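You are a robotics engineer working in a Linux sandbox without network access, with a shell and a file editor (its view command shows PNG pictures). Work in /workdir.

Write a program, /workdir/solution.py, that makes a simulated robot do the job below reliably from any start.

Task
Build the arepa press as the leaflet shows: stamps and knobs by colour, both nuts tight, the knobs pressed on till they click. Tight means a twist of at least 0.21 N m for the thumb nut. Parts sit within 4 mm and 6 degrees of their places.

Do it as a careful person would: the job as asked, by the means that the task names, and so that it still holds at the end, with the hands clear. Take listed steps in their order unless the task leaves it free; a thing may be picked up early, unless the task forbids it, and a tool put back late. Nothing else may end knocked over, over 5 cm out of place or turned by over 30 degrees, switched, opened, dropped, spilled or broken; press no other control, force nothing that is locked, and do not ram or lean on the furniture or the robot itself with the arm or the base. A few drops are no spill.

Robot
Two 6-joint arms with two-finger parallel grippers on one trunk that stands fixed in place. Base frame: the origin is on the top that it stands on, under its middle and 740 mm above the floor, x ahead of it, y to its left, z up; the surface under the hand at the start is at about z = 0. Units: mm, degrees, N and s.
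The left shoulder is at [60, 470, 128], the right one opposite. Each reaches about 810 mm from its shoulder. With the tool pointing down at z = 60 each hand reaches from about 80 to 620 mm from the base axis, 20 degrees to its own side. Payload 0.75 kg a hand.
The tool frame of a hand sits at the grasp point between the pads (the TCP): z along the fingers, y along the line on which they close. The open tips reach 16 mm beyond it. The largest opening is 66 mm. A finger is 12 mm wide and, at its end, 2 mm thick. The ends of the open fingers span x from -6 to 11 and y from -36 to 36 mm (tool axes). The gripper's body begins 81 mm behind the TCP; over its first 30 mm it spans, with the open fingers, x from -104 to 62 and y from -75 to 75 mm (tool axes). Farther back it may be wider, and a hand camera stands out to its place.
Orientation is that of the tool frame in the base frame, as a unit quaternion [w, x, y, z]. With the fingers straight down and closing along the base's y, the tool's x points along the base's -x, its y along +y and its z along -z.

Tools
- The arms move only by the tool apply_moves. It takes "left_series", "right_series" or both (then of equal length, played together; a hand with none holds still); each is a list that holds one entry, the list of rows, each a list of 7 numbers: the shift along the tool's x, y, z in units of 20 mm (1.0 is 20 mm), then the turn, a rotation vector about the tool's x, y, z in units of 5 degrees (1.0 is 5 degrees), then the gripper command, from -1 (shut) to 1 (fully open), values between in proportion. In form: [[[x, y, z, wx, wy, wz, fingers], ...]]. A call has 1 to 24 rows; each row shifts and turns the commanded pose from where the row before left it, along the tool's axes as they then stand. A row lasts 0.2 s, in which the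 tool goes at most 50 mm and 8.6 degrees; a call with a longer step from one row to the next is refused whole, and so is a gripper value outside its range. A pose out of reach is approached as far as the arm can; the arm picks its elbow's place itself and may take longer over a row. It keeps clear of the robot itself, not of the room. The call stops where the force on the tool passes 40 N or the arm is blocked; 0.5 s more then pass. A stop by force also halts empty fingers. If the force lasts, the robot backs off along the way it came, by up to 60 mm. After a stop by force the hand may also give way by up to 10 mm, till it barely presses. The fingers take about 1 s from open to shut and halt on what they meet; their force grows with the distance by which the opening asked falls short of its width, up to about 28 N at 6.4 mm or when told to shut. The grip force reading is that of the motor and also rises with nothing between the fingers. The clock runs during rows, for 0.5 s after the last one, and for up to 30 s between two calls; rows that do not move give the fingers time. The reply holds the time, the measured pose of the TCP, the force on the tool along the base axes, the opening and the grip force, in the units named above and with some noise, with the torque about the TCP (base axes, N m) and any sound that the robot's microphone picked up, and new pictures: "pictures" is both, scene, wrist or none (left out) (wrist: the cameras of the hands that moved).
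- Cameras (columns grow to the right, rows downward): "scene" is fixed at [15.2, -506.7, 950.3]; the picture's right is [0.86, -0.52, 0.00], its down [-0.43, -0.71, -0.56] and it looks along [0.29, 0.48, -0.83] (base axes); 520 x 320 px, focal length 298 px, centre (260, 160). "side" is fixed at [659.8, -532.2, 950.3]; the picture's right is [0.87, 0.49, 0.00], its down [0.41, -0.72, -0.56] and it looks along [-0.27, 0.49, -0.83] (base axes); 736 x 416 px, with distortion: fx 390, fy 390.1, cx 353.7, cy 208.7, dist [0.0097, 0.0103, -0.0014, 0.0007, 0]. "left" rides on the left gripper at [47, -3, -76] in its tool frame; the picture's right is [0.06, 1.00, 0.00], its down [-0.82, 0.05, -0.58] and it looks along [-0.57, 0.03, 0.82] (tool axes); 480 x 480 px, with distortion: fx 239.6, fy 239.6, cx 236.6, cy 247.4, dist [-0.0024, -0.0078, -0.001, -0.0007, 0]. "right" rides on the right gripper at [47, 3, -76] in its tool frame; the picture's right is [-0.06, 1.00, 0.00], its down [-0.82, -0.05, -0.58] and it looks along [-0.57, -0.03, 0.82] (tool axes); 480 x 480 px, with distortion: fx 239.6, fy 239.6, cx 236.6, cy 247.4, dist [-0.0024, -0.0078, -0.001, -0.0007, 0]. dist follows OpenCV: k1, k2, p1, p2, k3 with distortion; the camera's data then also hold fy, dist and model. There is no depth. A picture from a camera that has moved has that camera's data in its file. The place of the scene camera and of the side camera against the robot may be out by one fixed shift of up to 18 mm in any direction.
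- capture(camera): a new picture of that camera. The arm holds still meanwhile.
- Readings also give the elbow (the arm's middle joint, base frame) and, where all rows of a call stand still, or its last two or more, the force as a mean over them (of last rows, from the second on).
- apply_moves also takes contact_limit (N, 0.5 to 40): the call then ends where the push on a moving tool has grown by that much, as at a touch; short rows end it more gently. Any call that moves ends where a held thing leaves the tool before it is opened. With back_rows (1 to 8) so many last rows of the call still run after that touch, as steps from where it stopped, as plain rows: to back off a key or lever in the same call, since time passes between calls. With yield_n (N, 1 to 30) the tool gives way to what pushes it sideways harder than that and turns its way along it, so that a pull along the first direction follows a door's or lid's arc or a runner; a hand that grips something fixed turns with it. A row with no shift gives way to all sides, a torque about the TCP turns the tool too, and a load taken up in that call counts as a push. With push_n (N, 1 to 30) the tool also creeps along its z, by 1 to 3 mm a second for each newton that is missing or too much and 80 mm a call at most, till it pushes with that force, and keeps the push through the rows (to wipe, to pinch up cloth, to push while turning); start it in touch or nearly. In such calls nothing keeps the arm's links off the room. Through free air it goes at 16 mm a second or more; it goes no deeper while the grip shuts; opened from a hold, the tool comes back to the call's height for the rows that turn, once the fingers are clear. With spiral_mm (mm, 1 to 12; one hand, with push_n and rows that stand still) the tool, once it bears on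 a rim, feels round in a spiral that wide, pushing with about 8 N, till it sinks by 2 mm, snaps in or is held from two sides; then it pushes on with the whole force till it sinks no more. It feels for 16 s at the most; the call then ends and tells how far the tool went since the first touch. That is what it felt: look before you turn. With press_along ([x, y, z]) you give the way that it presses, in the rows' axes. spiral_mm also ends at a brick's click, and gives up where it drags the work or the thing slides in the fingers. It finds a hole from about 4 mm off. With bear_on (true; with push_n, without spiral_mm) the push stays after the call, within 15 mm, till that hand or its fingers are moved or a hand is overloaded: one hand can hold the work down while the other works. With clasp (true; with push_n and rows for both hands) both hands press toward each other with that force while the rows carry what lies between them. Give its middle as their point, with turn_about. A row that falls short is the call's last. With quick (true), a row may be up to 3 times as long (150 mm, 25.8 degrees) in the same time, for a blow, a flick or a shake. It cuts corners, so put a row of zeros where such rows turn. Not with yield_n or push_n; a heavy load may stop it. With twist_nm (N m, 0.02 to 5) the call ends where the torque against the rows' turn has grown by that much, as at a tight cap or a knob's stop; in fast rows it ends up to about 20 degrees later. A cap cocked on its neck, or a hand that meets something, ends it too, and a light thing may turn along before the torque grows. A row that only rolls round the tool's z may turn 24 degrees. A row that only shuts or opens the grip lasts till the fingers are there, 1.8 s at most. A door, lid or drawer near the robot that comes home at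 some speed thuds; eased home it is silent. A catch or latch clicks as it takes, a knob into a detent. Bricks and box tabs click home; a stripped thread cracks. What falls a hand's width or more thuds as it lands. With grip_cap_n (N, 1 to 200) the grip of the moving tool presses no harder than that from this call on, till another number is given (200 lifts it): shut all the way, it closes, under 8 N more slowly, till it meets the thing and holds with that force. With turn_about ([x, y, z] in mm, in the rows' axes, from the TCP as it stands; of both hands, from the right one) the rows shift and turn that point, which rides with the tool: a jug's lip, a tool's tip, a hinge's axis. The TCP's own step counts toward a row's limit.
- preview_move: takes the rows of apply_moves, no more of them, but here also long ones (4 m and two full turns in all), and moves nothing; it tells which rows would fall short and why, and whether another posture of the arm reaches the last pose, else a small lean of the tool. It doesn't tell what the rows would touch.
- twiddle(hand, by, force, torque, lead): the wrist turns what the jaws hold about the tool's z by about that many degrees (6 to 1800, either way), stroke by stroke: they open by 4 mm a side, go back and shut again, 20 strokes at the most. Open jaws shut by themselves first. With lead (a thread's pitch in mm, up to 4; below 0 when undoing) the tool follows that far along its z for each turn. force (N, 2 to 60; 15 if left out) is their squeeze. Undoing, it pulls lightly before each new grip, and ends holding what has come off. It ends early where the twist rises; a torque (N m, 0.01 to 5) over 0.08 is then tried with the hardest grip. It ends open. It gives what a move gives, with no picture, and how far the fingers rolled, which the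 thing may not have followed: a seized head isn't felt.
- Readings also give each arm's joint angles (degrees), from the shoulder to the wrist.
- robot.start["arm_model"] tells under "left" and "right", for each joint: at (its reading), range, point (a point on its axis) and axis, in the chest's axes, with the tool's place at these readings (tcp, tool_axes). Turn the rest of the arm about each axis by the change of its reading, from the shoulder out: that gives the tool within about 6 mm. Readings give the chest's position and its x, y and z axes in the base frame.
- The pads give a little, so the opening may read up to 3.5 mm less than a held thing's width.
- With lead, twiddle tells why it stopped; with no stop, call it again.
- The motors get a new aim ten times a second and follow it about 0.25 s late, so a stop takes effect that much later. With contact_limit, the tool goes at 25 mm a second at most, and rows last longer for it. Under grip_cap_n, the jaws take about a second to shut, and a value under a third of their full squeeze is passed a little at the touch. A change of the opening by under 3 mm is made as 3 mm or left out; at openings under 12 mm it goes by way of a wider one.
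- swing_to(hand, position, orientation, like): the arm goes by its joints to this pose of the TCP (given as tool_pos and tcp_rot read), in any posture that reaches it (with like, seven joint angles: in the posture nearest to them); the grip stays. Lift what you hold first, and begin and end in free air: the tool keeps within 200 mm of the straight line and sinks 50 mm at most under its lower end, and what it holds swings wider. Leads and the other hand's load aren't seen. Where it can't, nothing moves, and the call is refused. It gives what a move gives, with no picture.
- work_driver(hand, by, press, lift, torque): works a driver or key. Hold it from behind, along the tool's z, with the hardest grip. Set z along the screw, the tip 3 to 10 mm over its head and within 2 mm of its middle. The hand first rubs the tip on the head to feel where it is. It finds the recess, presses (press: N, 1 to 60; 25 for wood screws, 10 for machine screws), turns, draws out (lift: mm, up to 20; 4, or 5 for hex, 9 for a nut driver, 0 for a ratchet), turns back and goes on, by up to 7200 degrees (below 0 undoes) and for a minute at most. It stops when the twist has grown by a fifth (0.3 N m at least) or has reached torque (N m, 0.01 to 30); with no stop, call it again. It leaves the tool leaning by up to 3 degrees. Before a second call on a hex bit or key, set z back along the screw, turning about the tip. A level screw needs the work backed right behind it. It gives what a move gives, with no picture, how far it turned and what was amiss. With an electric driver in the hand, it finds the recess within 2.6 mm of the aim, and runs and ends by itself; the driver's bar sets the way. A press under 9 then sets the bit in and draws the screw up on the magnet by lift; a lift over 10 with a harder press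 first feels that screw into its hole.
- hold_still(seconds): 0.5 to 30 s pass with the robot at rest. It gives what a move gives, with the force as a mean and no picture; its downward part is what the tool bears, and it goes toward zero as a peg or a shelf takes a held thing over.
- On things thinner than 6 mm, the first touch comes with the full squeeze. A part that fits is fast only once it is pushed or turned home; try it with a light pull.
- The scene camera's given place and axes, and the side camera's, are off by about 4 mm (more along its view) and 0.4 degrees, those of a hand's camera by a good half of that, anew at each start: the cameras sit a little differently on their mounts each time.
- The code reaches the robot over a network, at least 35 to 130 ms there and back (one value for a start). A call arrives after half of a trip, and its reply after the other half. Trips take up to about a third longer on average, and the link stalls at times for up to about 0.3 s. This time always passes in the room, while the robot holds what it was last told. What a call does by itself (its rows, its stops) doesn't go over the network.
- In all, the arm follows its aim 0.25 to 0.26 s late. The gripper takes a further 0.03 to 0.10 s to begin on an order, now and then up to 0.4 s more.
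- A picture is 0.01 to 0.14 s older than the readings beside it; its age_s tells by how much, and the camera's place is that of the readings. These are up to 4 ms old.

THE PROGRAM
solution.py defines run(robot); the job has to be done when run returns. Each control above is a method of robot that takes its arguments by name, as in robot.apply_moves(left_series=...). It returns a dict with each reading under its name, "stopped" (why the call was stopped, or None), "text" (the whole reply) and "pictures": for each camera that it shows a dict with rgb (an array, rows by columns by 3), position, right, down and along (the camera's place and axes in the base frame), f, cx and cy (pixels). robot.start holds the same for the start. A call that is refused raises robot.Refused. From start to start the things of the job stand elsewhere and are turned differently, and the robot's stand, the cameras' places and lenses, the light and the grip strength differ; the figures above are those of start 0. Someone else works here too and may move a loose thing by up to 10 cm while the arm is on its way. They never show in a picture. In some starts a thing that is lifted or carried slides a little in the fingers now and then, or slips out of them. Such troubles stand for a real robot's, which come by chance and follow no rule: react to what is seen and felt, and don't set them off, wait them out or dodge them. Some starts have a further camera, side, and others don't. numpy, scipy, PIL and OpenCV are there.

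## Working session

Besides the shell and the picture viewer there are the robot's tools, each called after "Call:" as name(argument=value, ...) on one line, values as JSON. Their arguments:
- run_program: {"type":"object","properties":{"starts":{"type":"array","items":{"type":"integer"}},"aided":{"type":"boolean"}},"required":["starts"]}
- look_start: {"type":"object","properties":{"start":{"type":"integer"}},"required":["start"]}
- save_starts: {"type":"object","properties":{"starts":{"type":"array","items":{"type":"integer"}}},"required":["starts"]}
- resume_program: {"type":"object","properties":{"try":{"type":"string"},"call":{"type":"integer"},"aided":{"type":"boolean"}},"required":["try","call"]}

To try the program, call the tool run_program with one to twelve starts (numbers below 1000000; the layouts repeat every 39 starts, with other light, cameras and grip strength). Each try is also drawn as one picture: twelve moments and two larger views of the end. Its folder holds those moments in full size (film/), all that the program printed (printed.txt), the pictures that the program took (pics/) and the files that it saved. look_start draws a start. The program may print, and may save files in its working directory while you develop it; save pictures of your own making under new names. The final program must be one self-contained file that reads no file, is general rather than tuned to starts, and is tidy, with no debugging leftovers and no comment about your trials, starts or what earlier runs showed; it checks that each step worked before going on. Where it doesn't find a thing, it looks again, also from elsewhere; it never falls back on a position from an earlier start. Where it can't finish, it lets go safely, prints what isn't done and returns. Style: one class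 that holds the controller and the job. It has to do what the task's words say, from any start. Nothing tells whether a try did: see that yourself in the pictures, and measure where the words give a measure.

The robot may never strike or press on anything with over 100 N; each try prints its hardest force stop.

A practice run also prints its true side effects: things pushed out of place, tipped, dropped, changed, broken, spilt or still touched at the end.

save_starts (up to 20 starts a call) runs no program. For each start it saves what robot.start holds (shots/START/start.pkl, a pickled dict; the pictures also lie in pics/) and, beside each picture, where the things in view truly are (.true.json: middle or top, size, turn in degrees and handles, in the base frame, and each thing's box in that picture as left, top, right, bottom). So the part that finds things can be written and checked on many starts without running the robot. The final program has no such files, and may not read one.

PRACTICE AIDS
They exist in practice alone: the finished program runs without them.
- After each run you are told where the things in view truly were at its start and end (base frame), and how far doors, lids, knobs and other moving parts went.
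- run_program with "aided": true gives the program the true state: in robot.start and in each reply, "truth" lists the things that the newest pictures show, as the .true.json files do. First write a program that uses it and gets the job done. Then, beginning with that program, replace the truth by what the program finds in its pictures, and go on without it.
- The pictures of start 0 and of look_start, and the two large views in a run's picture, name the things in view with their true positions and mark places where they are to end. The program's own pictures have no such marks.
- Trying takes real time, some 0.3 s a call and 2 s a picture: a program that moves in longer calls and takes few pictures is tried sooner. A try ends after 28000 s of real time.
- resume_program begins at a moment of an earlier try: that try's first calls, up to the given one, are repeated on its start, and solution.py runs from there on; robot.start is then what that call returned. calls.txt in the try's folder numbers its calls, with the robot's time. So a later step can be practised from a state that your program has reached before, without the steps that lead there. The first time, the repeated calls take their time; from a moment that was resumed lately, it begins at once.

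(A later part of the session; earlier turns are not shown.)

Call:
run_program(starts=[76,80,81,86,88,50,51,52,53,54,55,56], aided=true)

```text
start 76: the program ran to its end; ended at 1556 s after 743 calls; force stops 0; side effects: none; picture: runs/023_start76/film.png
truly, at the start (base frame, mm): arepa press bed middle [418.0, -20.0, 52.0], turned -90.0 degrees; mould ring middle [232.0, -333.0, 14.0], turned -28.0 degrees; yellow dough stamp middle [321.0, -480.0, 56.0], turned -62.0 degrees; mould ring middle [558.0, 266.0, 14.0], turned -153.0 degrees; red dough stamp middle [131.0, 279.0, 56.0], turned 16.0 degrees; mould ring middle [560.0, -428.0, 14.0], turned -104.0 degrees; green dough stamp middle [427.0, -372.0, 56.0], turned -108.0 degrees; mould ring middle [167.0, 178.0, 14.0], turned 33.0 degrees; blue dough stamp middle [322.0, 358.0, 56.0], turned -111.0 degrees; guide bridge middle [205.0, -19.0, 14.0], turned 138.0 degrees; spacer sleeve middle [524.0, 111.0, 28.0], turned 69.0 degrees; spacer sleeve middle [319.0, -295.0, 28.0], turned 84.0 degrees; yellow palm knob middle [402.0, 243.0, 15.0], turned -86.0 degrees; red palm knob middle [549.0, -299.0, 15.0], turned -65.0 degrees; green palm knob middle [482.0, 202.0, 15.0], turned 89.0 degrees; blue palm knob middle [474.0, -301.0, 15.0], turned 149.0 degrees
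truly, at the end (base frame, mm): arepa press bed middle [418.0, -20.0, 52.0], turned -90.0 degrees; mould ring middle [420.0, -56.0, 29.0], turned -15.0 degrees; yellow dough stamp middle [420.0, 89.0, 71.0], turned 27.0 degrees; mould ring middle [421.0, 88.0, 29.0], turned -175.0 degrees; red dough stamp middle [420.0, 16.0, 71.0], turned 147.0 degrees; mould ring middle [421.0, -128.0, 29.0], turned -49.0 degrees; green dough stamp middle [420.0, -55.0, 71.0], turned -80.0 degrees; mould ring middle [420.0, 16.0, 29.0], turned 51.0 degrees; blue dough stamp middle [420.0, -128.0, 71.0], turned -150.0 degrees; guide bridge middle [420.0, -19.0, 82.0], turned 90.0 degrees; spacer sleeve middle [420.0, 141.0, 48.0], turned 41.0 degrees; spacer sleeve middle [421.0, -182.0, 48.0], turned 120.0 degrees; yellow palm knob middle [420.0, 89.0, 130.0], turned -100.0 degrees; red palm knob middle [420.0, 16.0, 130.0], turned -28.0 degrees; green palm knob middle [420.0, -55.0, 130.0], turned 90.0 degrees; blue palm knob middle [420.0, -128.0, 130.0], turned 170.0 degrees
Trouble: the stamp slipped out of the fingers
all steps done

start 80: the program ran to its end; ended at 1443 s after 668 calls; force stops 0; side effects: none; picture: runs/023_start80/film.png
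truly, at the start (base frame, mm): arepa press bed middle [412.0, -93.0, 52.0], turned -99.0 degrees; mould ring middle [567.0, -342.0, 14.0], turned 143.0 degrees; yellow dough stamp middle [355.0, -520.0, 56.0], turned 87.0 degrees; mould ring middle [209.0, 81.0, 14.0], turned -112.0 degrees; red dough stamp middle [232.0, 269.0, 56.0], turned -81.0 degrees; mould ring middle [359.0, -387.0, 14.0], turned 3.0 degrees; green dough stamp middle [438.0, -535.0, 56.0], turned -149.0 degrees; mould ring middle [311.0, 145.0, 14.0], turned 84.0 degrees; blue dough stamp middle [405.0, 237.0, 56.0], turned 77.0 degrees; guide bridge middle [277.0, -228.0, 18.0], turned -89.0 degrees; spacer sleeve middle [500.0, 281.0, 28.0], turned 71.0 degrees; spacer sleeve middle [578.0, -418.0, 28.0], turned -105.0 degrees; yellow palm knob middle [466.0, 343.0, 15.0], turned 16.0 degrees; red palm knob middle [498.0, -457.0, 15.0], turned -120.0 degrees; green palm knob middle [540.0, 210.0, 15.0], turned -30.0 degrees; blue palm knob middle [431.0, -333.0, 15.0], turned 27.0 degrees
truly, at the end (base frame, mm): arepa press bed middle [412.0, -93.0, 52.0], turned -99.0 degrees; mould ring middle [408.0, -129.0, 29.0], turned 127.0 degrees; yellow dough stamp middle [431.0, 13.0, 71.0], turned 152.0 degrees; mould ring middle [420.0, -59.0, 29.0], turned -141.0 degrees; red dough stamp middle [419.0, -58.0, 71.0], turned -126.0 degrees; mould ring middle [396.0, -199.0, 29.0], turned 27.0 degrees; green dough stamp middle [409.0, -129.0, 71.0], turned -93.0 degrees; mould ring middle [431.0, 13.0, 29.0], turned 62.0 degrees; blue dough stamp middle [397.0, -199.0, 71.0], turned -36.0 degrees; guide bridge middle [414.0, -93.0, 82.0], turned -99.0 degrees; spacer sleeve middle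 [439.0, 66.0, 48.0], turned 34.0 degrees; spacer sleeve middle [389.0, -253.0, 48.0], turned -49.0 degrees; yellow palm knob middle [431.0, 13.0, 130.0], turned -19.0 degrees; red palm knob middle [419.0, -58.0, 130.0], turned -75.0 degrees; green palm knob middle [409.0, -129.0, 130.0], turned -113.0 degrees; blue palm knob middle [397.0, -199.0, 130.0], turned 91.0 degrees
all steps done

start 81: the program ran to its end; ended at 1345 s after 622 calls; force stops 0; side effects: none; picture: runs/023_start81/film.png
truly, at the start (base frame, mm): arepa press bed middle [305.0, -90.0, 52.0], turned -89.0 degrees; mould ring middle [295.0, -426.0, 14.0], turned -179.0 degrees; yellow dough stamp middle [211.0, -521.0, 56.0], turned 144.0 degrees; mould ring middle [6.0, 153.0, 14.0], turned 4.0 degrees; red dough stamp middle [186.0, 168.0, 56.0], turned 70.0 degrees; mould ring middle [515.0, -403.0, 14.0], turned 31.0 degrees; green dough stamp middle [330.0, -567.0, 56.0], turned 79.0 degrees; mould ring middle [407.0, 99.0, 14.0], turned -179.0 degrees; blue dough stamp middle [362.0, 261.0, 56.0], turned 73.0 degrees; guide bridge middle [95.0, -108.0, 17.0], turned -86.0 degrees; spacer sleeve middle [255.0, 217.0, 28.0], turned 98.0 degrees; spacer sleeve middle [431.0, -157.0, 28.0], turned 93.0 degrees; yellow palm knob middle [556.0, 187.0, 15.0], turned 98.0 degrees; red palm knob middle [410.0, -371.0, 15.0], turned -58.0 degrees; green palm knob middle [344.0, 182.0, 15.0], turned 39.0 degrees; blue palm knob middle [223.0, -325.0, 15.0], turned -64.0 degrees
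truly, at the end (base frame, mm): arepa press bed middle [305.0, -90.0, 52.0], turned -89.0 degrees; mould ring middle [309.0, -197.0, 29.0], turned -142.0 degrees; yellow dough stamp middle [305.0, 18.0, 71.0], turned 61.0 degrees; mould ring middle [305.0, 19.0, 29.0], turned -35.0 degrees; red dough stamp middle [306.0, -54.0, 71.0], turned 71.0 degrees; mould ring middle [308.0, -126.0, 29.0], turned 77.0 degrees; green dough stamp middle [308.0, -126.0, 71.0], turned 157.0 degrees; mould ring middle [306.0, -54.0, 29.0], turned 148.0 degrees; blue dough stamp middle [309.0, -197.0, 71.0], turned 3.0 degrees; guide bridge middle [307.0, -90.0, 82.0], turned -89.0 degrees; spacer sleeve middle [304.0, 72.0, 48.0], turned 83.0 degrees; spacer sleeve middle [310.0, -252.0, 48.0], turned 126.0 degrees; yellow palm knob middle [305.0, 18.0, 130.0], turned 82.0 degrees; red palm knob middle [306.0, -54.0, 130.0], turned -16.0 degrees; green palm knob middle [308.0, -126.0, 130.0], turned -20.0 degrees; blue palm knob middle [309.0, -197.0, 130.0], turned -100.0 degrees
all steps done

start 86: the program ran to its end; ended at 1461 s after 690 calls; force stops 2, the hardest at 40 N; side effects: none; picture: runs/023_start86/film.png
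truly, at the start (base frame, mm): arepa press bed middle [399.0, -138.0, 52.0], turned -90.0 degrees; mould ring middle [474.0, -575.0, 14.0], turned -117.0 degrees; yellow dough stamp middle [186.0, -388.0, 56.0], turned -5.0 degrees; mould ring middle [358.0, 307.0, 14.0], turned 41.0 degrees; red dough stamp middle [227.0, 257.0, 56.0], turned 21.0 degrees; mould ring middle [209.0, -289.0, 14.0], turned 132.0 degrees; green dough stamp middle [378.0, -399.0, 56.0], turned 64.0 degrees; mould ring middle [476.0, 336.0, 14.0], turned -13.0 degrees; blue dough stamp middle [299.0, 91.0, 56.0], turned -171.0 degrees; guide bridge middle [195.0, 10.0, 6.0], turned -88.0 degrees; spacer sleeve middle [499.0, 4.0, 28.0], turned 51.0 degrees; spacer sleeve middle [536.0, -292.0, 28.0], turned -177.0 degrees; yellow palm knob middle [571.0, 216.0, 15.0], turned -174.0 degrees; red palm knob middle [453.0, -366.0, 15.0], turned 32.0 degrees; green palm knob middle [450.0, 161.0, 15.0], turned -5.0 degrees; blue palm knob middle [543.0, -357.0, 15.0], turned -82.0 degrees
truly, at the end (base frame, mm): arepa press bed middle [398.0, -138.0, 52.0], turned -89.0 degrees; mould ring middle [400.0, -173.0, 29.0], turned -45.0 degrees; yellow dough stamp middle [399.0, -28.0, 71.0], turned -149.0 degrees; mould ring middle [399.0, -29.0, 29.0], turned -4.0 degrees; red dough stamp middle [400.0, -101.0, 71.0], turned -6.0 degrees; mould ring middle [400.0, -101.0, 29.0], turned 142.0 degrees; green dough stamp middle [400.0, -173.0, 71.0], turned 91.0 degrees; mould ring middle [402.0, -245.0, 29.0], turned -179.0 degrees; blue dough stamp middle [402.0, -245.0, 71.0], turned 154.0 degrees; guide bridge middle [401.0, -137.0, 82.0], turned -89.0 degrees; spacer sleeve middle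 [398.0, 24.0, 48.0], turned 54.0 degrees; spacer sleeve middle [402.0, -299.0, 48.0], turned -131.0 degrees; yellow palm knob middle [399.0, -28.0, 130.0], turned 158.0 degrees; red palm knob middle [400.0, -101.0, 130.0], turned -11.0 degrees; green palm knob middle [400.0, -173.0, 130.0], turned -59.0 degrees; blue palm knob middle [402.0, -245.0, 130.0], turned -48.0 degrees
all steps done

start 88: the program ran to its end; ended at 1076 s after 497 calls; force stops 0; side effects: ap bridge is still touched; picture: runs/023_start88/film.png
truly, at the start (base frame, mm): arepa press bed middle [463.0, -33.0, 52.0], turned -91.0 degrees; mould ring middle [592.0, -302.0, 14.0], turned -23.0 degrees; yellow dough stamp middle [170.0, -360.0, 56.0], turned -160.0 degrees; mould ring middle [268.0, 237.0, 14.0], turned -41.0 degrees; red dough stamp middle [284.0, 348.0, 56.0], turned -117.0 degrees; mould ring middle [552.0, -457.0, 14.0], turned -87.0 degrees; green dough stamp middle [324.0, -339.0, 56.0], turned -144.0 degrees; mould ring middle [485.0, 413.0, 14.0], turned -171.0 degrees; blue dough stamp middle [378.0, 237.0, 56.0], turned -59.0 degrees; guide bridge middle [255.0, -7.0, 14.0], turned -54.0 degrees; spacer sleeve middle [527.0, 228.0, 28.0], turned -13.0 degrees; spacer sleeve middle [255.0, -301.0, 28.0], turned -171.0 degrees; yellow palm knob middle [448.0, 345.0, 15.0], turned -2.0 degrees; red palm knob middle [352.0, -267.0, 15.0], turned -168.0 degrees; green palm knob middle [553.0, 319.0, 15.0], turned -153.0 degrees; blue palm knob middle [438.0, -278.0, 15.0], turned -28.0 degrees
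truly, at the end (base frame, mm): arepa press bed middle [463.0, -33.0, 52.0], turned -91.0 degrees; mould ring middle [464.0, -69.0, 29.0], turned 8.0 degrees; yellow dough stamp middle [468.0, 75.0, 71.0], turned 62.0 degrees; mould ring middle [466.0, 3.0, 29.0], turned -42.0 degrees; red dough stamp middle [467.0, 4.0, 71.0], turned -136.0 degrees; mould ring middle [463.0, -141.0, 29.0], turned -32.0 degrees; green dough stamp middle [465.0, -70.0, 71.0], turned -125.0 degrees; mould ring middle [467.0, 75.0, 29.0], turned -150.0 degrees; blue dough stamp middle [464.0, -141.0, 71.0], turned -100.0 degrees; guide bridge middle [200.0, 73.0, 18.0], turned -58.0 degrees; spacer sleeve middle [467.0, 128.0, 49.0], turned -36.0 degrees; spacer sleeve middle [462.0, -195.0, 49.0], turned -158.0 degrees; yellow palm knob middle [448.0, 345.0, 15.0], turned -2.0 degrees; red palm knob middle [352.0, -267.0, 15.0], turned -168.0 degrees; green palm knob middle [553.0, 319.0, 15.0], turned -153.0 degrees; blue palm knob middle [438.0, -278.0, 15.0], turned -28.0 degrees
Trouble: a place is beyond the reach of the right hand
Trouble: a place is beyond the reach of the right hand
Trouble: a place is beyond the reach of the right hand
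Trouble: a place is beyond the reach of the right hand
Trouble: a place is beyond the reach of the right hand
Trouble: a place is beyond the reach of the right hand
Trouble: a place is beyond the reach of the right hand
Trouble: a place is beyond the reach of the right hand
Trouble: a place is beyond the reach of the right hand
failed in step 10 RuntimeError('not fitted')

start 50: the program ran to its end; ended at 1437 s after 671 calls; force stops 0; side effects: none; picture: runs/023_start50/film.png
truly, at the start (base frame, mm): arepa press bed middle [440.0, -88.0, 52.0], turned -94.0 degrees; mould ring middle [158.0, -213.0, 14.0], turned 23.0 degrees; yellow dough stamp middle [195.0, -410.0, 56.0], turned 175.0 degrees; mould ring middle [145.0, -103.0, 14.0], turned 128.0 degrees; red dough stamp middle [269.0, 312.0, 56.0], turned -103.0 degrees; mould ring middle [440.0, -580.0, 14.0], turned 80.0 degrees; green dough stamp middle [348.0, -432.0, 56.0], turned 92.0 degrees; mould ring middle [143.0, 124.0, 14.0], turned 135.0 degrees; blue dough stamp middle [318.0, 217.0, 56.0], turned -154.0 degrees; guide bridge middle [307.0, -78.0, 18.0], turned -80.0 degrees; spacer sleeve middle [543.0, 137.0, 28.0], turned 164.0 degrees; spacer sleeve middle [452.0, -398.0, 28.0], turned 82.0 degrees; yellow palm knob middle [566.0, 272.0, 15.0], turned -176.0 degrees; red palm knob middle [410.0, -478.0, 15.0], turned 0.0 degrees; green palm knob middle [434.0, 163.0, 15.0], turned 22.0 degrees; blue palm knob middle [514.0, -361.0, 15.0], turned -82.0 degrees
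truly, at the end (base frame, mm): arepa press bed middle [449.0, -88.0, 52.0], turned -98.0 degrees; mould ring middle [447.0, -124.0, 29.0], turned 8.0 degrees; yellow dough stamp middle [466.0, 19.0, 71.0], turned 5.0 degrees; mould ring middle [456.0, -52.0, 29.0], turned 100.0 degrees; red dough stamp middle [456.0, -53.0, 71.0], turned -166.0 degrees; mould ring middle [437.0, -195.0, 29.0], turned 146.0 degrees; green dough stamp middle [448.0, -124.0, 71.0], turned 122.0 degrees; mould ring middle [466.0, 19.0, 29.0], turned 105.0 degrees; blue dough stamp middle [437.0, -195.0, 71.0], turned 137.0 degrees; guide bridge middle [452.0, -88.0, 82.0], turned -98.0 degrees; spacer sleeve middle [472.0, 72.0, 48.0], turned 139.0 degrees; spacer sleeve middle [430.0, -248.0, 48.0], turned 108.0 degrees; yellow palm knob middle [466.0, 19.0, 130.0], turned 158.0 degrees; red palm knob middle [456.0, -53.0, 130.0], turned 46.0 degrees; green palm knob middle [448.0, -124.0, 130.0], turned -46.0 degrees; blue palm knob middle [437.0, -195.0, 130.0], turned -61.0 degrees
Trouble: the nut was lost from sight
all steps done

start 51: the program ran to its end; ended at 1498 s after 683 calls; force stops 0; side effects: none; picture: runs/023_start51/film.png
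truly, at the start (base frame, mm): arepa press bed middle [418.0, -120.0, 52.0], turned -90.0 degrees; mould ring middle [442.0, -558.0, 14.0], turned -38.0 degrees; yellow dough stamp middle [288.0, -562.0, 56.0], turned -53.0 degrees; mould ring middle [229.0, 146.0, 14.0], turned -144.0 degrees; red dough stamp middle [197.0, 279.0, 56.0], turned 133.0 degrees; mould ring middle [270.0, -416.0, 14.0], turned 64.0 degrees; green dough stamp middle [380.0, -387.0, 56.0], turned 39.0 degrees; mould ring middle [407.0, 139.0, 14.0], turned -101.0 degrees; blue dough stamp middle [367.0, 228.0, 56.0], turned 43.0 degrees; guide bridge middle [209.0, -101.0, 14.0], turned 78.0 degrees; spacer sleeve middle [327.0, 66.0, 28.0], turned 6.0 degrees; spacer sleeve middle [464.0, -453.0, 28.0], turned 175.0 degrees; yellow palm knob middle [520.0, 214.0, 15.0], turned -92.0 degrees; red palm knob middle [627.0, -489.0, 15.0], turned -35.0 degrees; green palm knob middle [672.0, 157.0, 15.0], turned -105.0 degrees; blue palm knob middle [473.0, -373.0, 15.0], turned -86.0 degrees
truly, at the end (base frame, mm): arepa press bed middle [418.0, -120.0, 52.0], turned -90.0 degrees; mould ring middle [419.0, -228.0, 29.0], turned 23.0 degrees; yellow dough stamp middle [421.0, -12.0, 71.0], turned 20.0 degrees; mould ring middle [420.0, -12.0, 29.0], turned -164.0 degrees; red dough stamp middle [420.0, -84.0, 71.0], turned 111.0 degrees; mould ring middle [420.0, -157.0, 29.0], turned 154.0 degrees; green dough stamp middle [420.0, -156.0, 71.0], turned 61.0 degrees; mould ring middle [421.0, -84.0, 29.0], turned 102.0 degrees; blue dough stamp middle [420.0, -228.0, 71.0], turned -15.0 degrees; guide bridge middle [421.0, -120.0, 82.0], turned 90.0 degrees; spacer sleeve middle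 [420.0, 43.0, 48.0], turned 18.0 degrees; spacer sleeve middle [421.0, -282.0, 48.0], turned -120.0 degrees; yellow palm knob middle [421.0, -12.0, 130.0], turned -117.0 degrees; red palm knob middle [420.0, -84.0, 130.0], turned 13.0 degrees; green palm knob middle [420.0, -156.0, 130.0], turned -149.0 degrees; blue palm knob middle [420.0, -228.0, 130.0], turned -20.0 degrees
all steps done

start 52: the program ran to its end; ended at 1885 s after 837 calls; force stops 0; side effects: none; picture: runs/023_start52/film.png
truly, at the start (base frame, mm): arepa press bed middle [411.0, -42.0, 52.0], turned -94.0 degrees; mould ring middle [213.0, -363.0, 14.0], turned 50.0 degrees; yellow dough stamp middle [388.0, -296.0, 56.0], turned 11.0 degrees; mould ring middle [621.0, 312.0, 14.0], turned -40.0 degrees; red dough stamp middle [273.0, 411.0, 56.0], turned 40.0 degrees; mould ring middle [294.0, -459.0, 14.0], turned -78.0 degrees; green dough stamp middle [478.0, -416.0, 56.0], turned 171.0 degrees; mould ring middle [219.0, 242.0, 14.0], turned 8.0 degrees; blue dough stamp middle [571.0, 222.0, 56.0], turned 171.0 degrees; guide bridge middle [231.0, -134.0, 14.0], turned 67.0 degrees; spacer sleeve middle [555.0, -59.0, 28.0], turned 135.0 degrees; spacer sleeve middle [492.0, -306.0, 28.0], turned -94.0 degrees; yellow palm knob middle [526.0, 374.0, 15.0], turned -71.0 degrees; red palm knob middle [576.0, -375.0, 15.0], turned 142.0 degrees; green palm knob middle [473.0, 187.0, 15.0], turned -80.0 degrees; blue palm knob middle [596.0, -270.0, 15.0], turned 130.0 degrees
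truly, at the end (base frame, mm): arepa press bed middle [411.0, -42.0, 52.0], turned -94.0 degrees; mould ring middle [411.0, -78.0, 29.0], turned 61.0 degrees; yellow dough stamp middle [421.0, 66.0, 71.0], turned 94.0 degrees; mould ring middle [421.0, 66.0, 29.0], turned 17.0 degrees; red dough stamp middle [415.0, -5.0, 71.0], turned 91.0 degrees; mould ring middle [405.0, -149.0, 29.0], turned -36.0 degrees; green dough stamp middle [411.0, -77.0, 71.0], turned -148.0 degrees; mould ring middle [416.0, -6.0, 29.0], turned -3.0 degrees; blue dough stamp middle [405.0, -149.0, 71.0], turned 60.0 degrees; guide bridge middle [413.0, -41.0, 82.0], turned 86.0 degrees; spacer sleeve middle [424.0, 120.0, 48.0], turned -170.0 degrees; spacer sleeve middle [402.0, -203.0, 48.0], turned -43.0 degrees; yellow palm knob middle [421.0, 66.0, 130.0], turned -107.0 degrees; red palm knob middle [415.0, -5.0, 130.0], turned -176.0 degrees; green palm knob middle [411.0, -77.0, 130.0], turned 170.0 degrees; blue palm knob middle [405.0, -149.0, 130.0], turned 152.0 degrees
Trouble: a place is beyond the reach of the left hand
all steps done

start 53: the program ran to its end; ended at 1316 s after 609 calls; force stops 0; side effects: none; picture: runs/023_start53/film.png
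truly, at the start (base frame, mm): arepa press bed middle [394.0, -23.0, 52.0], turned -91.0 degrees; mould ring middle [125.0, -76.0, 14.0], turned -46.0 degrees; yellow dough stamp middle [211.0, -399.0, 56.0], turned -46.0 degrees; mould ring middle [202.0, 287.0, 14.0], turned 125.0 degrees; red dough stamp middle [342.0, 318.0, 56.0], turned 52.0 degrees; mould ring middle [427.0, -267.0, 14.0], turned -106.0 degrees; green dough stamp middle [441.0, -498.0, 56.0], turned -176.0 degrees; mould ring middle [121.0, 60.0, 14.0], turned 144.0 degrees; blue dough stamp middle [324.0, 415.0, 56.0], turned -84.0 degrees; guide bridge middle [291.0, -17.0, 18.0], turned -92.0 degrees; spacer sleeve middle [535.0, 103.0, 28.0], turned 76.0 degrees; spacer sleeve middle [147.0, -182.0, 28.0], turned -174.0 degrees; yellow palm knob middle [402.0, 207.0, 15.0], turned -11.0 degrees; red palm knob middle [647.0, -349.0, 15.0], turned 91.0 degrees; green palm knob middle [497.0, 160.0, 15.0], turned -64.0 degrees; blue palm knob middle [509.0, -210.0, 15.0], turned 141.0 degrees
truly, at the end (base frame, mm): arepa press bed middle [394.0, -23.0, 52.0], turned -91.0 degrees; mould ring middle [396.0, -59.0, 29.0], turned -73.0 degrees; yellow dough stamp middle [397.0, 86.0, 71.0], turned -146.0 degrees; mould ring middle [398.0, 86.0, 29.0], turned 127.0 degrees; red dough stamp middle [396.0, 13.0, 71.0], turned 24.0 degrees; mould ring middle [395.0, -130.0, 29.0], turned -108.0 degrees; green dough stamp middle [395.0, -59.0, 71.0], turned -117.0 degrees; mould ring middle [396.0, 13.0, 29.0], turned -176.0 degrees; blue dough stamp middle [395.0, -130.0, 71.0], turned -176.0 degrees; guide bridge middle [396.0, -22.0, 82.0], turned -91.0 degrees; spacer sleeve middle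 [398.0, 140.0, 48.0], turned 53.0 degrees; spacer sleeve middle [394.0, -185.0, 48.0], turned -177.0 degrees; yellow palm knob middle [397.0, 86.0, 130.0], turned 22.0 degrees; red palm knob middle [396.0, 13.0, 130.0], turned 133.0 degrees; green palm knob middle [395.0, -59.0, 130.0], turned -131.0 degrees; blue palm knob middle [395.0, -130.0, 130.0], turned 157.0 degrees
all steps done

start 54: the program ran to its end; ended at 1257 s after 601 calls; force stops 1, the hardest at 40 N; side effects: none; picture: runs/023_start54/film.png
truly, at the start (base frame, mm): arepa press bed middle [423.0, -145.0, 52.0], turned -90.0 degrees; mould ring middle [410.0, -580.0, 14.0], turned 172.0 degrees; yellow dough stamp middle [221.0, -415.0, 56.0], turned 0.0 degrees; mould ring middle [263.0, 314.0, 14.0], turned -76.0 degrees; red dough stamp middle [358.0, 94.0, 56.0], turned 60.0 degrees; mould ring middle [229.0, -524.0, 14.0], turned -87.0 degrees; green dough stamp middle [447.0, -488.0, 56.0], turned -110.0 degrees; mould ring middle [263.0, 78.0, 14.0], turned 146.0 degrees; blue dough stamp middle [362.0, 257.0, 56.0], turned 61.0 degrees; guide bridge middle [214.0, -167.0, 14.0], turned 124.0 degrees; spacer sleeve middle [586.0, 135.0, 28.0], turned 18.0 degrees; spacer sleeve middle [323.0, -398.0, 28.0], turned -51.0 degrees; yellow palm knob middle [482.0, 100.0, 15.0], turned 129.0 degrees; red palm knob middle [673.0, -424.0, 15.0], turned -34.0 degrees; green palm knob middle [662.0, 133.0, 15.0], turned -58.0 degrees; blue palm knob middle [521.0, -347.0, 15.0], turned -151.0 degrees
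truly, at the end (base frame, mm): arepa press bed middle [447.0, -138.0, 52.0], turned -97.0 degrees; mould ring middle [436.0, -245.0, 29.0], turned -119.0 degrees; yellow dough stamp middle [463.0, -31.0, 71.0], turned -179.0 degrees; mould ring middle [463.0, -31.0, 29.0], turned -127.0 degrees; red dough stamp middle [453.0, -102.0, 71.0], turned 35.0 degrees; mould ring middle [444.0, -174.0, 29.0], turned 127.0 degrees; green dough stamp middle [444.0, -174.0, 71.0], turned -75.0 degrees; mould ring middle [454.0, -102.0, 29.0], turned 114.0 degrees; blue dough stamp middle [435.0, -245.0, 71.0], turned -22.0 degrees; guide bridge middle [450.0, -138.0, 82.0], turned 83.0 degrees; spacer sleeve middle [469.0, 23.0, 49.0], turned -6.0 degrees; spacer sleeve middle [428.0, -299.0, 49.0], turned -7.0 degrees; yellow palm knob middle [482.0, 100.0, 15.0], turned 129.0 degrees; red palm knob middle [673.0, -424.0, 15.0], turned -34.0 degrees; green palm knob middle [662.0, 133.0, 15.0], turned -58.0 degrees; blue palm knob middle [521.0, -347.0, 15.0], turned -151.0 degrees
Trouble: the nut was lost from sight
Trouble: the nut was lost from sight
Trouble: the right hand was stopped on its way: stopped in row 4 (right hand): the force on the tool passed its limit at 40 N (the readings are from after the stop); the commanded pose is now the measured one
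Trouble: the place of the nut is out of reach
Trouble: the place of the nut is out of reach
Trouble: the place of the nut is out of reach
Trouble: the place of the nut is out of reach
Trouble: the place of the nut is out of reach
Trouble: the place of the nut is out of reach
failed in step 11 RuntimeError('not fitted')

start 55: the program ran to its end; ended at 1473 s after 700 calls; force stops 0; side effects: none; picture: runs/023_start55/film.png
truly, at the start (base frame, mm): arepa press bed middle [383.0, -125.0, 52.0], turned -90.0 degrees; mould ring middle [553.0, -298.0, 14.0], turned -105.0 degrees; yellow dough stamp middle [140.0, -339.0, 56.0], turned -136.0 degrees; mould ring middle [119.0, 102.0, 14.0], turned 100.0 degrees; red dough stamp middle [281.0, 123.0, 56.0], turned -93.0 degrees; mould ring middle [379.0, -400.0, 14.0], turned -30.0 degrees; green dough stamp middle [510.0, -523.0, 56.0], turned 31.0 degrees; mould ring middle [357.0, 176.0, 14.0], turned -78.0 degrees; blue dough stamp middle [408.0, 268.0, 56.0], turned -13.0 degrees; guide bridge middle [199.0, -117.0, 12.0], turned 63.0 degrees; spacer sleeve middle [653.0, 237.0, 28.0], turned -110.0 degrees; spacer sleeve middle [433.0, -479.0, 28.0], turned 111.0 degrees; yellow palm knob middle [533.0, 204.0, 15.0], turned 160.0 degrees; red palm knob middle [579.0, -447.0, 15.0], turned -110.0 degrees; green palm knob middle [527.0, 93.0, 15.0], turned -178.0 degrees; blue palm knob middle [477.0, -405.0, 15.0], turned -95.0 degrees
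truly, at the end (base frame, mm): arepa press bed middle [383.0, -125.0, 52.0], turned -90.0 degrees; mould ring middle [386.0, -162.0, 29.0], turned -66.0 degrees; yellow dough stamp middle [385.0, -16.0, 71.0], turned 58.0 degrees; mould ring middle [386.0, -88.0, 29.0], turned 37.0 degrees; red dough stamp middle [386.0, -89.0, 71.0], turned -112.0 degrees; mould ring middle [386.0, -233.0, 29.0], turned 8.0 degrees; green dough stamp middle [385.0, -161.0, 71.0], turned 82.0 degrees; mould ring middle [385.0, -16.0, 29.0], turned -112.0 degrees; blue dough stamp middle [386.0, -232.0, 71.0], turned -127.0 degrees; guide bridge middle [385.0, -125.0, 82.0], turned 90.0 degrees; spacer sleeve middle [385.0, 37.0, 48.0], turned -143.0 degrees; spacer sleeve middle [386.0, -288.0, 48.0], turned -174.0 degrees; yellow palm knob middle [385.0, -16.0, 130.0], turned 134.0 degrees; red palm knob middle [386.0, -89.0, 130.0], turned -65.0 degrees; green palm knob middle [385.0, -161.0, 130.0], turned 116.0 degrees; blue palm knob middle [386.0, -232.0, 130.0], turned -52.0 degrees
all steps done

start 56: the program ran to its end; ended at 1773 s after 757 calls; force stops 2, the hardest at 40 N; side effects: ap nut0 is still touched; ap nut1 is still touched; picture: runs/023_start56/film.png
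truly, at the start (base frame, mm): arepa press bed middle [417.0, -145.0, 52.0], turned -88.0 degrees; mould ring middle [266.0, -250.0, 14.0], turned 172.0 degrees; yellow dough stamp middle [305.0, -462.0, 56.0], turned 164.0 degrees; mould ring middle [315.0, 224.0, 14.0], turned -27.0 degrees; red dough stamp middle [386.0, 111.0, 56.0], turned -11.0 degrees; mould ring middle [356.0, -378.0, 14.0], turned 11.0 degrees; green dough stamp middle [398.0, -527.0, 56.0], turned -8.0 degrees; mould ring middle [290.0, 114.0, 14.0], turned -164.0 degrees; blue dough stamp middle [400.0, 225.0, 56.0], turned 25.0 degrees; guide bridge middle [162.0, -150.0, 6.0], turned -100.0 degrees; spacer sleeve middle [610.0, 147.0, 28.0], turned -155.0 degrees; spacer sleeve middle [560.0, -329.0, 28.0], turned -160.0 degrees; yellow palm knob middle [547.0, 252.0, 15.0], turned 165.0 degrees; red palm knob middle [569.0, -502.0, 15.0], turned 136.0 degrees; green palm knob middle [492.0, 135.0, 15.0], turned -115.0 degrees; blue palm knob middle [498.0, -425.0, 15.0], turned -120.0 degrees
truly, at the end (base frame, mm): arepa press bed middle [427.0, -163.0, 52.0], turned -90.0 degrees; mould ring middle [429.0, -198.0, 29.0], turned -180.0 degrees; yellow dough stamp middle [431.0, -55.0, 71.0], turned -147.0 degrees; mould ring middle [431.0, -54.0, 29.0], turned -71.0 degrees; red dough stamp middle [430.0, -127.0, 71.0], turned -54.0 degrees; mould ring middle [429.0, -270.0, 29.0], turned -53.0 degrees; green dough stamp middle [429.0, -198.0, 71.0], turned 41.0 degrees; mould ring middle [430.0, -127.0, 29.0], turned 170.0 degrees; blue dough stamp middle [428.0, -270.0, 71.0], turned -42.0 degrees; guide bridge middle [429.0, -163.0, 82.0], turned -90.0 degrees; spacer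 sleeve middle [430.0, 0.0, 49.0], turned -179.0 degrees; spacer sleeve middle [427.0, -325.0, 49.0], turned -107.0 degrees; yellow palm knob middle [547.0, 252.0, 15.0], turned 165.0 degrees; red palm knob middle [569.0, -502.0, 15.0], turned 136.0 degrees; green palm knob middle [492.0, 135.0, 15.0], turned -115.0 degrees; blue palm knob middle [498.0, -425.0, 15.0], turned -120.0 degrees
Trouble: the nut was lost from sight
Trouble: the nut would not go in
Trouble: the place is out of reach
Trouble: the nut would not go in
failed in step 11 RuntimeError('not fitted')
```

```bash
cd /workdir && ./sm 023 5; for s in 50 54 56; do n=$(grep -m1 "lost from sight" runs/023_start$s/notes.txt | awk '{print $1}'); echo == $s $n; W=90 ./ln 023_start$s $((n-22)) $n close_in | tr '\n' ';'; echo; ./lg 023_start$s $((n-8)) $((n-1)); done
```

```text
50:  435 TROUBLE the nut was lost from sight; 450 BED MOVED [5.9 1.2 4.1] -1.55; 486 BED MOVED [ 3.7 -2.6 1.6] -1.78; insp 0 spir 3 plans 21
51:  insp 0 spir 3 plans 23
52:  544 TROUBLE a place is beyond the reach of the left hand; insp 19 spir 2 plans 29
53:  insp 0 spir 1 plans 19
54:  412 TROUBLE the nut was lost from sight; 427 BED MOVED [8.9 2.8 0.2] -2.89; 471 the arm was blocked (hand on something outside); 472 TROUBLE the nut was lost from sight; 473 the force on the tool passed its limit at 40 N (the readings are ; insp 6 spir 2 plans 14
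55:  insp 0 spir 0 plans 23
56:  446 TROUBLE the nut was lost from sight; 462 BED MOVED [ 9.5 -6.2 0.1] -2.7; 609 TROUBLE the nut would not go in; 631 TROUBLE the place is out of reach; 738 the left tool went since the first touch: [3.7, 6.2, -0.2] the fo; insp 5 spir 10 plans 24
76:  150 ASIDE nut None [537.4 8.8 0. ] 2.75 10.0 left 29 [516. 358. 0.]; 302 the held thing left the tool; 302 TROUBLE the stamp slipped out of the fingers; insp 1 spir 1 plans 22
80:  insp 0 spir 3 plans 21
81:  insp 0 spir 0 plans 20
86:  434 the force on the tool passed its limit at 40 N (the readings are ; 449 the force on the tool passed its limit at 40 N (the readings are ; insp 0 spir 2 plans 22
88:  152 ASIDE nut None [560.4 94.6 0. ] 4.43 12.81 left 22 [488. 442. 0.]; 169 ASIDE nut None [560.1 -84.3 0. ] 2.04 inf right 22 [180. -62. 0.]; 364 TROUBLE a place is beyond the reach of the right hand; 378 TROUBLE a place is beyond the reach of the right hand; 392 TROUBLE a place is beyond the reach of the right hand; insp 0 spir 0 plans 22
== 50 435
 413 nut 111 0.74 [-161.3 -0.1 94. ]; 413 stroke miss [-0.4 0.6 -5.1]; 417 stroke lined [-0. 0.9 0.1]; 420 stroke 330.8 28.3 False; 423 nut 108 0.77 [-161.4 -0.4 92.8]; 423 stroke miss [-0.2 0.9 -0.4]; 426 stroke 331.18 28.0 False; 429 nut 106 0.8 [-161.3 -0.2 91.7]; 429 stroke miss [ 0.1 -0.3 1.3]; 432 stroke 331.25 28.0 False; 435 nut 24 0.12 [-165.7 0.4 90.7]; 435 TROUBLE the nut was lost from sight;
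427 l 2 d 0 0 0 0 0 0 |p 455.8 73.0 109.1 |F 13 -14 5 |o 44 |j 46 49 36 -2 96 -165 
428 l 16 d 0 0 0 0 0 -332 |p 455.7 72.5 111.7 |F 6 -6 5 |o 44 |j 46 49 35 -2 97 166 
429 l 1 d 0 0 0 0 0 0 |p 455.7 72.5 111.7 |F 6 -7 5 |o 44 |j 46 49 35 -2 97 166 
430 l 2 d 0 0 0 0 0 0 |p 455.6 72.3 111.7 |F -7 8 -0 |o 30 |j 46 49 35 -2 97 166 
431 l 20 d 0 0 0 0 0 166 |p 453.4 75.3 110.7 |F -7 6 5 |o 28 |j 46 49 36 -2 97 1 twist_nm=0.25 
432 l 20 d 0 0 0 0 0 166 |p 457.5 72.1 110.4 |F 18 -20 12 |o 28 |j 46 49 35 -2 97 -165 twist_nm=0.25 
433 l 2 d 0 0 0 0 0 0 |p 456.5 72.9 108.7 |F 8 -8 4 |o 44 |j 46 49 35 -2 97 -165 
434 l 16 d 0 0 0 0 0 -332 |p 431.5 54.9 104.2 |F -23 8 -3 |o 42 |j 48 49 36 -0 97 166 
== 54 412
 393 lined [ 0.3 0.2 111.6]; 394 sunk [ 0.5 0.6 104. ] [-1.5, -4.3, 9.4]; !! 395 the right tool went since the first touch: [0.0, 2.6, -8.5] stopped in row 2 (righ; 395 spiral [-2.6 0.5 95.6] [2.0, -0.4, 3.4]; 401 nut 97 0.77 [-162.7 0.4 96.2]; 403 nut 102 0.69 [-161.7 0. 96.2]; 403 stroke miss [-1.8 -4.4 10.5]; 406 stroke lined [-0.2 -0.9 1.7]; 409 stroke 331.52 27.9 False; 412 nut 98 0.08 [-162. -1.5 95.2]; 412 TROUBLE the nut was lost from sight;
404 r 2 d 0 1 -0 -0 -0 0 |p 423.4 12.4 132.4 |F -16 -23 -7 |o 44 |j 54 48 33 -2 86 -166 
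405 r 9 d 2 -4 0 2 2 -0 |p 425.0 16.9 134.0 |F -12 -18 -5 |o 44 |j 54 47 36 -2 82 -166 
406 r 9 d -4 2 17 -1 -2 0 |p 424.6 16.2 116.1 |F -16 -23 -6 |o 44 |j 54 48 36 -2 82 -166 
407 r 2 d 0 0 0 0 0 0 |p 425.0 17.0 116.0 |F -12 -16 0 |o 29 |j 54 49 36 -2 83 -166 
408 r 20 d 0 0 1 0 0 166 |p 423.7 15.9 113.2 |F 8 12 15 |o 28 |j 54 49 36 -2 83 -1 twist_nm=0.25 
409 r 20 d 0 0 1 0 0 166 |p 425.0 17.7 108.9 |F 9 12 8 |o 28 |j 54 49 36 -2 82 165 twist_nm=0.25 
410 r 2 d 0 0 0 0 0 0 |p 424.8 18.0 108.9 |F -0 1 2 |o 44 |j 54 49 36 -2 82 166 
411 r 16 d 0 0 0 0 0 -332 |p 411.0 21.1 104.4 |F -12 -6 7 |o 44 |j 55 49 37 -1 83 -163 
== 56 446
 424 nut 111 0.77 [-162. 0.1 94.8]; 424 stroke miss [ 0.5 0. -7.8]; 429 stroke lined [-0.5 0.8 -1.5]; 432 stroke 331.81 29.9 False; 435 nut 111 0.72 [-161.6 0.1 93.9]; 435 stroke miss [-0.1 1. -6.3]; 440 stroke lined [-0.4 -0.1 -3. ]; 443 stroke 331.27 28.0 False; 446 nut 24 0.12 [-160.9 3.3 92.7]; 446 TROUBLE the nut was lost from sight;
438 l 9 d -3 -0 -4 -0 0 0 |p 417.7 21.7 127.2 |F 5 -6 6 |o 44 |j 52 46 37 -3 92 166 
439 l 9 d -1 -1 -1 0 -0 -0 |p 419.1 23.0 131.7 |F 2 -4 6 |o 44 |j 52 46 36 -3 92 166 
440 l 9 d -1 3 18 -1 -2 0 |p 418.7 22.5 109.5 |F -16 21 -6 |o 44 |j 52 49 35 -3 93 166 
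441 l 2 d 0 0 0 0 0 0 |p 419.0 23.0 109.3 |F -7 9 1 |o 29 |j 52 49 35 -3 93 166 
442 l 20 d 0 0 0 0 0 166 |p 418.4 24.0 108.0 |F -12 16 0 |o 28 |j 52 49 35 -3 94 0 twist_nm=0.25 
443 l 20 d 0 0 0 0 0 166 |p 419.0 23.4 106.2 |F 12 -15 8 |o 28 |j 52 49 36 -3 93 -165 twist_nm=0.25 
444 l 2 d 0 0 0 0 0 0 |p 419.5 24.0 103.8 |F 14 -18 10 |o 44 |j 52 49 36 -3 92 -166 
445 l 16 d 0 0 0 0 0 -332 |p 392.9 2.2 110.3 |F -10 -9 6 |o 41 |j 55 49 35 -1 93 165 
```

```bash
cd /workdir && W=110 ./ln 023_start88 345 382 close_in | tr '\n' ';'; echo; echo; grep -E "PLAN|inspect|TROUBLE|gripped|refind.* 0\.[0-5]" runs/023_start52/notes.txt | sed 's/  */ /g; s/None //' | awk '$1>290' | cut -c1-90 | tr '\n' ';'; echo; ./lg 023_start86 432 435; ./lg 023_start86 448 450
```

```text
 347 lined [ -0.9 -0.2 108.8]; 348 sunk [-0.7 -0.4 93.8] [-1.4, -1.3, 1.9]; 349 down [-2.2 1.1 50.1] [4.5, 3.5, 5.6]; 350 down [-2. 1.6 18.8] [6.2, 3.8, 8.1]; 354 bed 89 0.98 [ 0.2 0.3 0.5 0.1 0.1 -0. ]; 354 home 65 0.77 [-1.1 1.9 -3. ] 0.43; 354 est [-1. 1.7 45.5] true [-0. -0.2 49. ] tilt 0 ; 354 STATE 10 t 778.6 real 841; 354 PLAN bridge None 0.0 [252.3 -3.9 7.5] 2 right 22 7.6 True; 356 refind [-0.5 -0. -0.6] 187 0.75; 358 refind [-0.4 0.8 -0.5] 138 0.84; 363 gripped 33.7 27.0; 364 TROUBLE a place is beyond the reach of the right hand; 366 hold 125 0.89 [ 0.5 -0.2 -1.2 0.2 -0.4 -0. ]; 370 PLAN bridge None 0.0 [253.2 -2.1 6.5] 2 right 22 7.7 True; 372 refind [ 0. -0.8 1.2] 190 0.76; 374 refind [-0.2 1.4 -1. ] 138 0.83; 377 gripped 33.7 26.4; 378 TROUBLE a place is beyond the reach of the right hand; 380 hold 125 0.86 [ 0.4 -0.7 -0.9 0.1 -0.9 -0.1];

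 296 PLAN ring 108.0 [ 294.6 -457.4 0. ] 0 right 0 1.2 True; 299 refind [1.2 1.5 0.4] 64 0.98; 304 gripped 54.5 29.6; 319 PLAN stamp yellow -108.0 [ 389.2 -293.5 0. ] 0 right 0 4.5 False; 323 refind [-0.1 -0.6 0.5] 64 0.92; 326 gripped 8.8 29.8; 334 PLAN stamp yellow -108.0 [142.1 -4.6 0. ] 0 left 8 0.4 True; 341 refind [-0.1 0.2 -0. ] 66 0.94; 344 gripped 8.8 29.9; 358 PLAN stamp red -36.0 [269.4 412.6 0. ] 0 left 22 5.0 True; 360 refind [-1. -0.5 0.3] 52 0.94; 365 gripped 8.8 29.8; 378 PLAN stamp green 36.0 [ 479.9 -411.9 0. ] 0 right 8 0.3 True; 389 gripped 8.8 30.2; 403 PLAN stamp blue 108.0 [568.3 225.6 0. ] 0 left 15 5.0 False; 408 refind [-0.3 -0.1 0.1] 70 0.94; 411 gripped 8.8 29.9; 419 PLAN stamp blue 108.0 [143.3 -7.8 0. ] 0 right 0 0.0 True; 426 refind [ 0.3 -0. -0.4] 66 0.95; 429 gripped 8.8 30.0; 449 PLAN sleeve -162.0 [555.8 -56.2 0. ] 0 right 29 7.9 False; 456 gripped 22.5 29.7; 464 PLAN sleeve -162.0 [196.8 7.8 0. ] 0 left 8 0.3 True; 474 gripped 21.5 29.3; 486 PLAN sleeve 162.0 [ 494. -302.6 0. ] 0 right 0 0.2 True; 489 refind [-1.2 0.3 -0.7] 35 0.94; 494 gripped 21.5 30.1; 506 PLAN bridge 0.0 [ 229.6 -132.9 6.5] 4 right 15 1.9 True; 510 refind [ 0.1 -1. 1.8] 136 0.88; 513 gripped 34.0 30.1; 528 PLAN nut -162.0 [572.2 60.6 0. ] 0 left 29 3.7 True; 533 refind [0. 0. 0.] 55 0.0; 542 inspect nut [555.3 112. 18. ] 3 204 0.97 [559. 108.9 0. ] 0.0; 542 PLAN nut -162.0 [559. 108.9 0. ] 0 left 15 1.7 True; 544 refind [0.1 0. 0.2] 34 1.0; 544 TROUBLE a place is beyond the reach of the left hand; 544 PLAN nut -162.0 [559.1 109. 0.2] 0 left 15 1.7 True; 546 refind [-0. 0.1 0. ] 33 1.0; 548 refind [-0.6 0.4 0.5] 55 0.93; 553 gripped 28.0 30.0; 633 PLAN nut 162.0 [ 556.7 -173. 0. ] 0 right 8 0.5 True; 636 refind [-0.2 0.6 0.2] 35 1.0; 638 refind [ 0.5 -0.3 1.3] 58 1.0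; 643 gripped 28.0 30.1; 722 PLAN knob yellow -108.0 [522. 376.1 0. ] 0 left 15 0.9 True; 725 refind [-0.4 0.5 0.8] 43 1.0; 732 gripped 36.2 29.5; 745 PLAN knob red -36.0 [ 577.8 -371. 0. ] 0 right 22 2.5 True; 748 refind [ 0.1 0.6 -0.2] 45 1.0; 750 refind [ 1.4 -1. 0.3] 73 0.95; 755 gripped 35.5 29.9; 772 PLAN knob green 36.0 [471.9 190.4 0. ] 0 left 0 5.0 False; 778 refind [-0.6 0.3 -0.2] 71 1.0; 783 gripped 36.5 30.5; 791 PLAN knob green 36.0 [196.5 5.5 0. ] 0 right 8 0.6 True; 798 refind [ 0.7 0.3 -0.7] 68 1.0; 801 gripped 36.2 29.9; 816 PLAN knob blue 108.0 [ 597.7 -266.6 0. ] 0 right 15 0.9 True; 823 gripped 36.5 30.0;
432 l 7 d 0 1 12 -1 -1 -0 |p 399.6 25.0 115.3 |F -16 21 -6 |o 44 |j 52 48 36 1 96 166 
433 l 2 d 0 0 0 0 0 0 |p 399.4 24.6 114.6 |F -7 9 0 |o 30 |j 52 48 36 2 96 166 
434 l 20 d 0 0 0 0 0 166 |p 395.0 27.7 114.3 |F -4 6 1 |o 28 |j 52 48 36 2 98 32 twist_nm=0.25 STOP
435 l 2 d 0 0 0 0 0 3 |p 395.1 27.8 114.3 |F 4 -4 3 |o 28 |j 52 48 36 2 98 30 
448 l 2 d 0 0 0 0 0 3 |p 396.8 29.8 113.9 |F 11 -14 9 |o 28 |j 52 48 36 1 98 -9 
449 l 19 d 0 0 0 0 0 156 |p 401.1 25.1 113.3 |F 11 -13 10 |o 28 |j 52 48 36 1 96 -156 twist_nm=0.25 STOP
450 l 2 d 0 0 0 0 0 3 |p 401.0 25.0 113.3 |F -18 22 -7 |o 28 |j 52 48 36 1 96 -158 
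```

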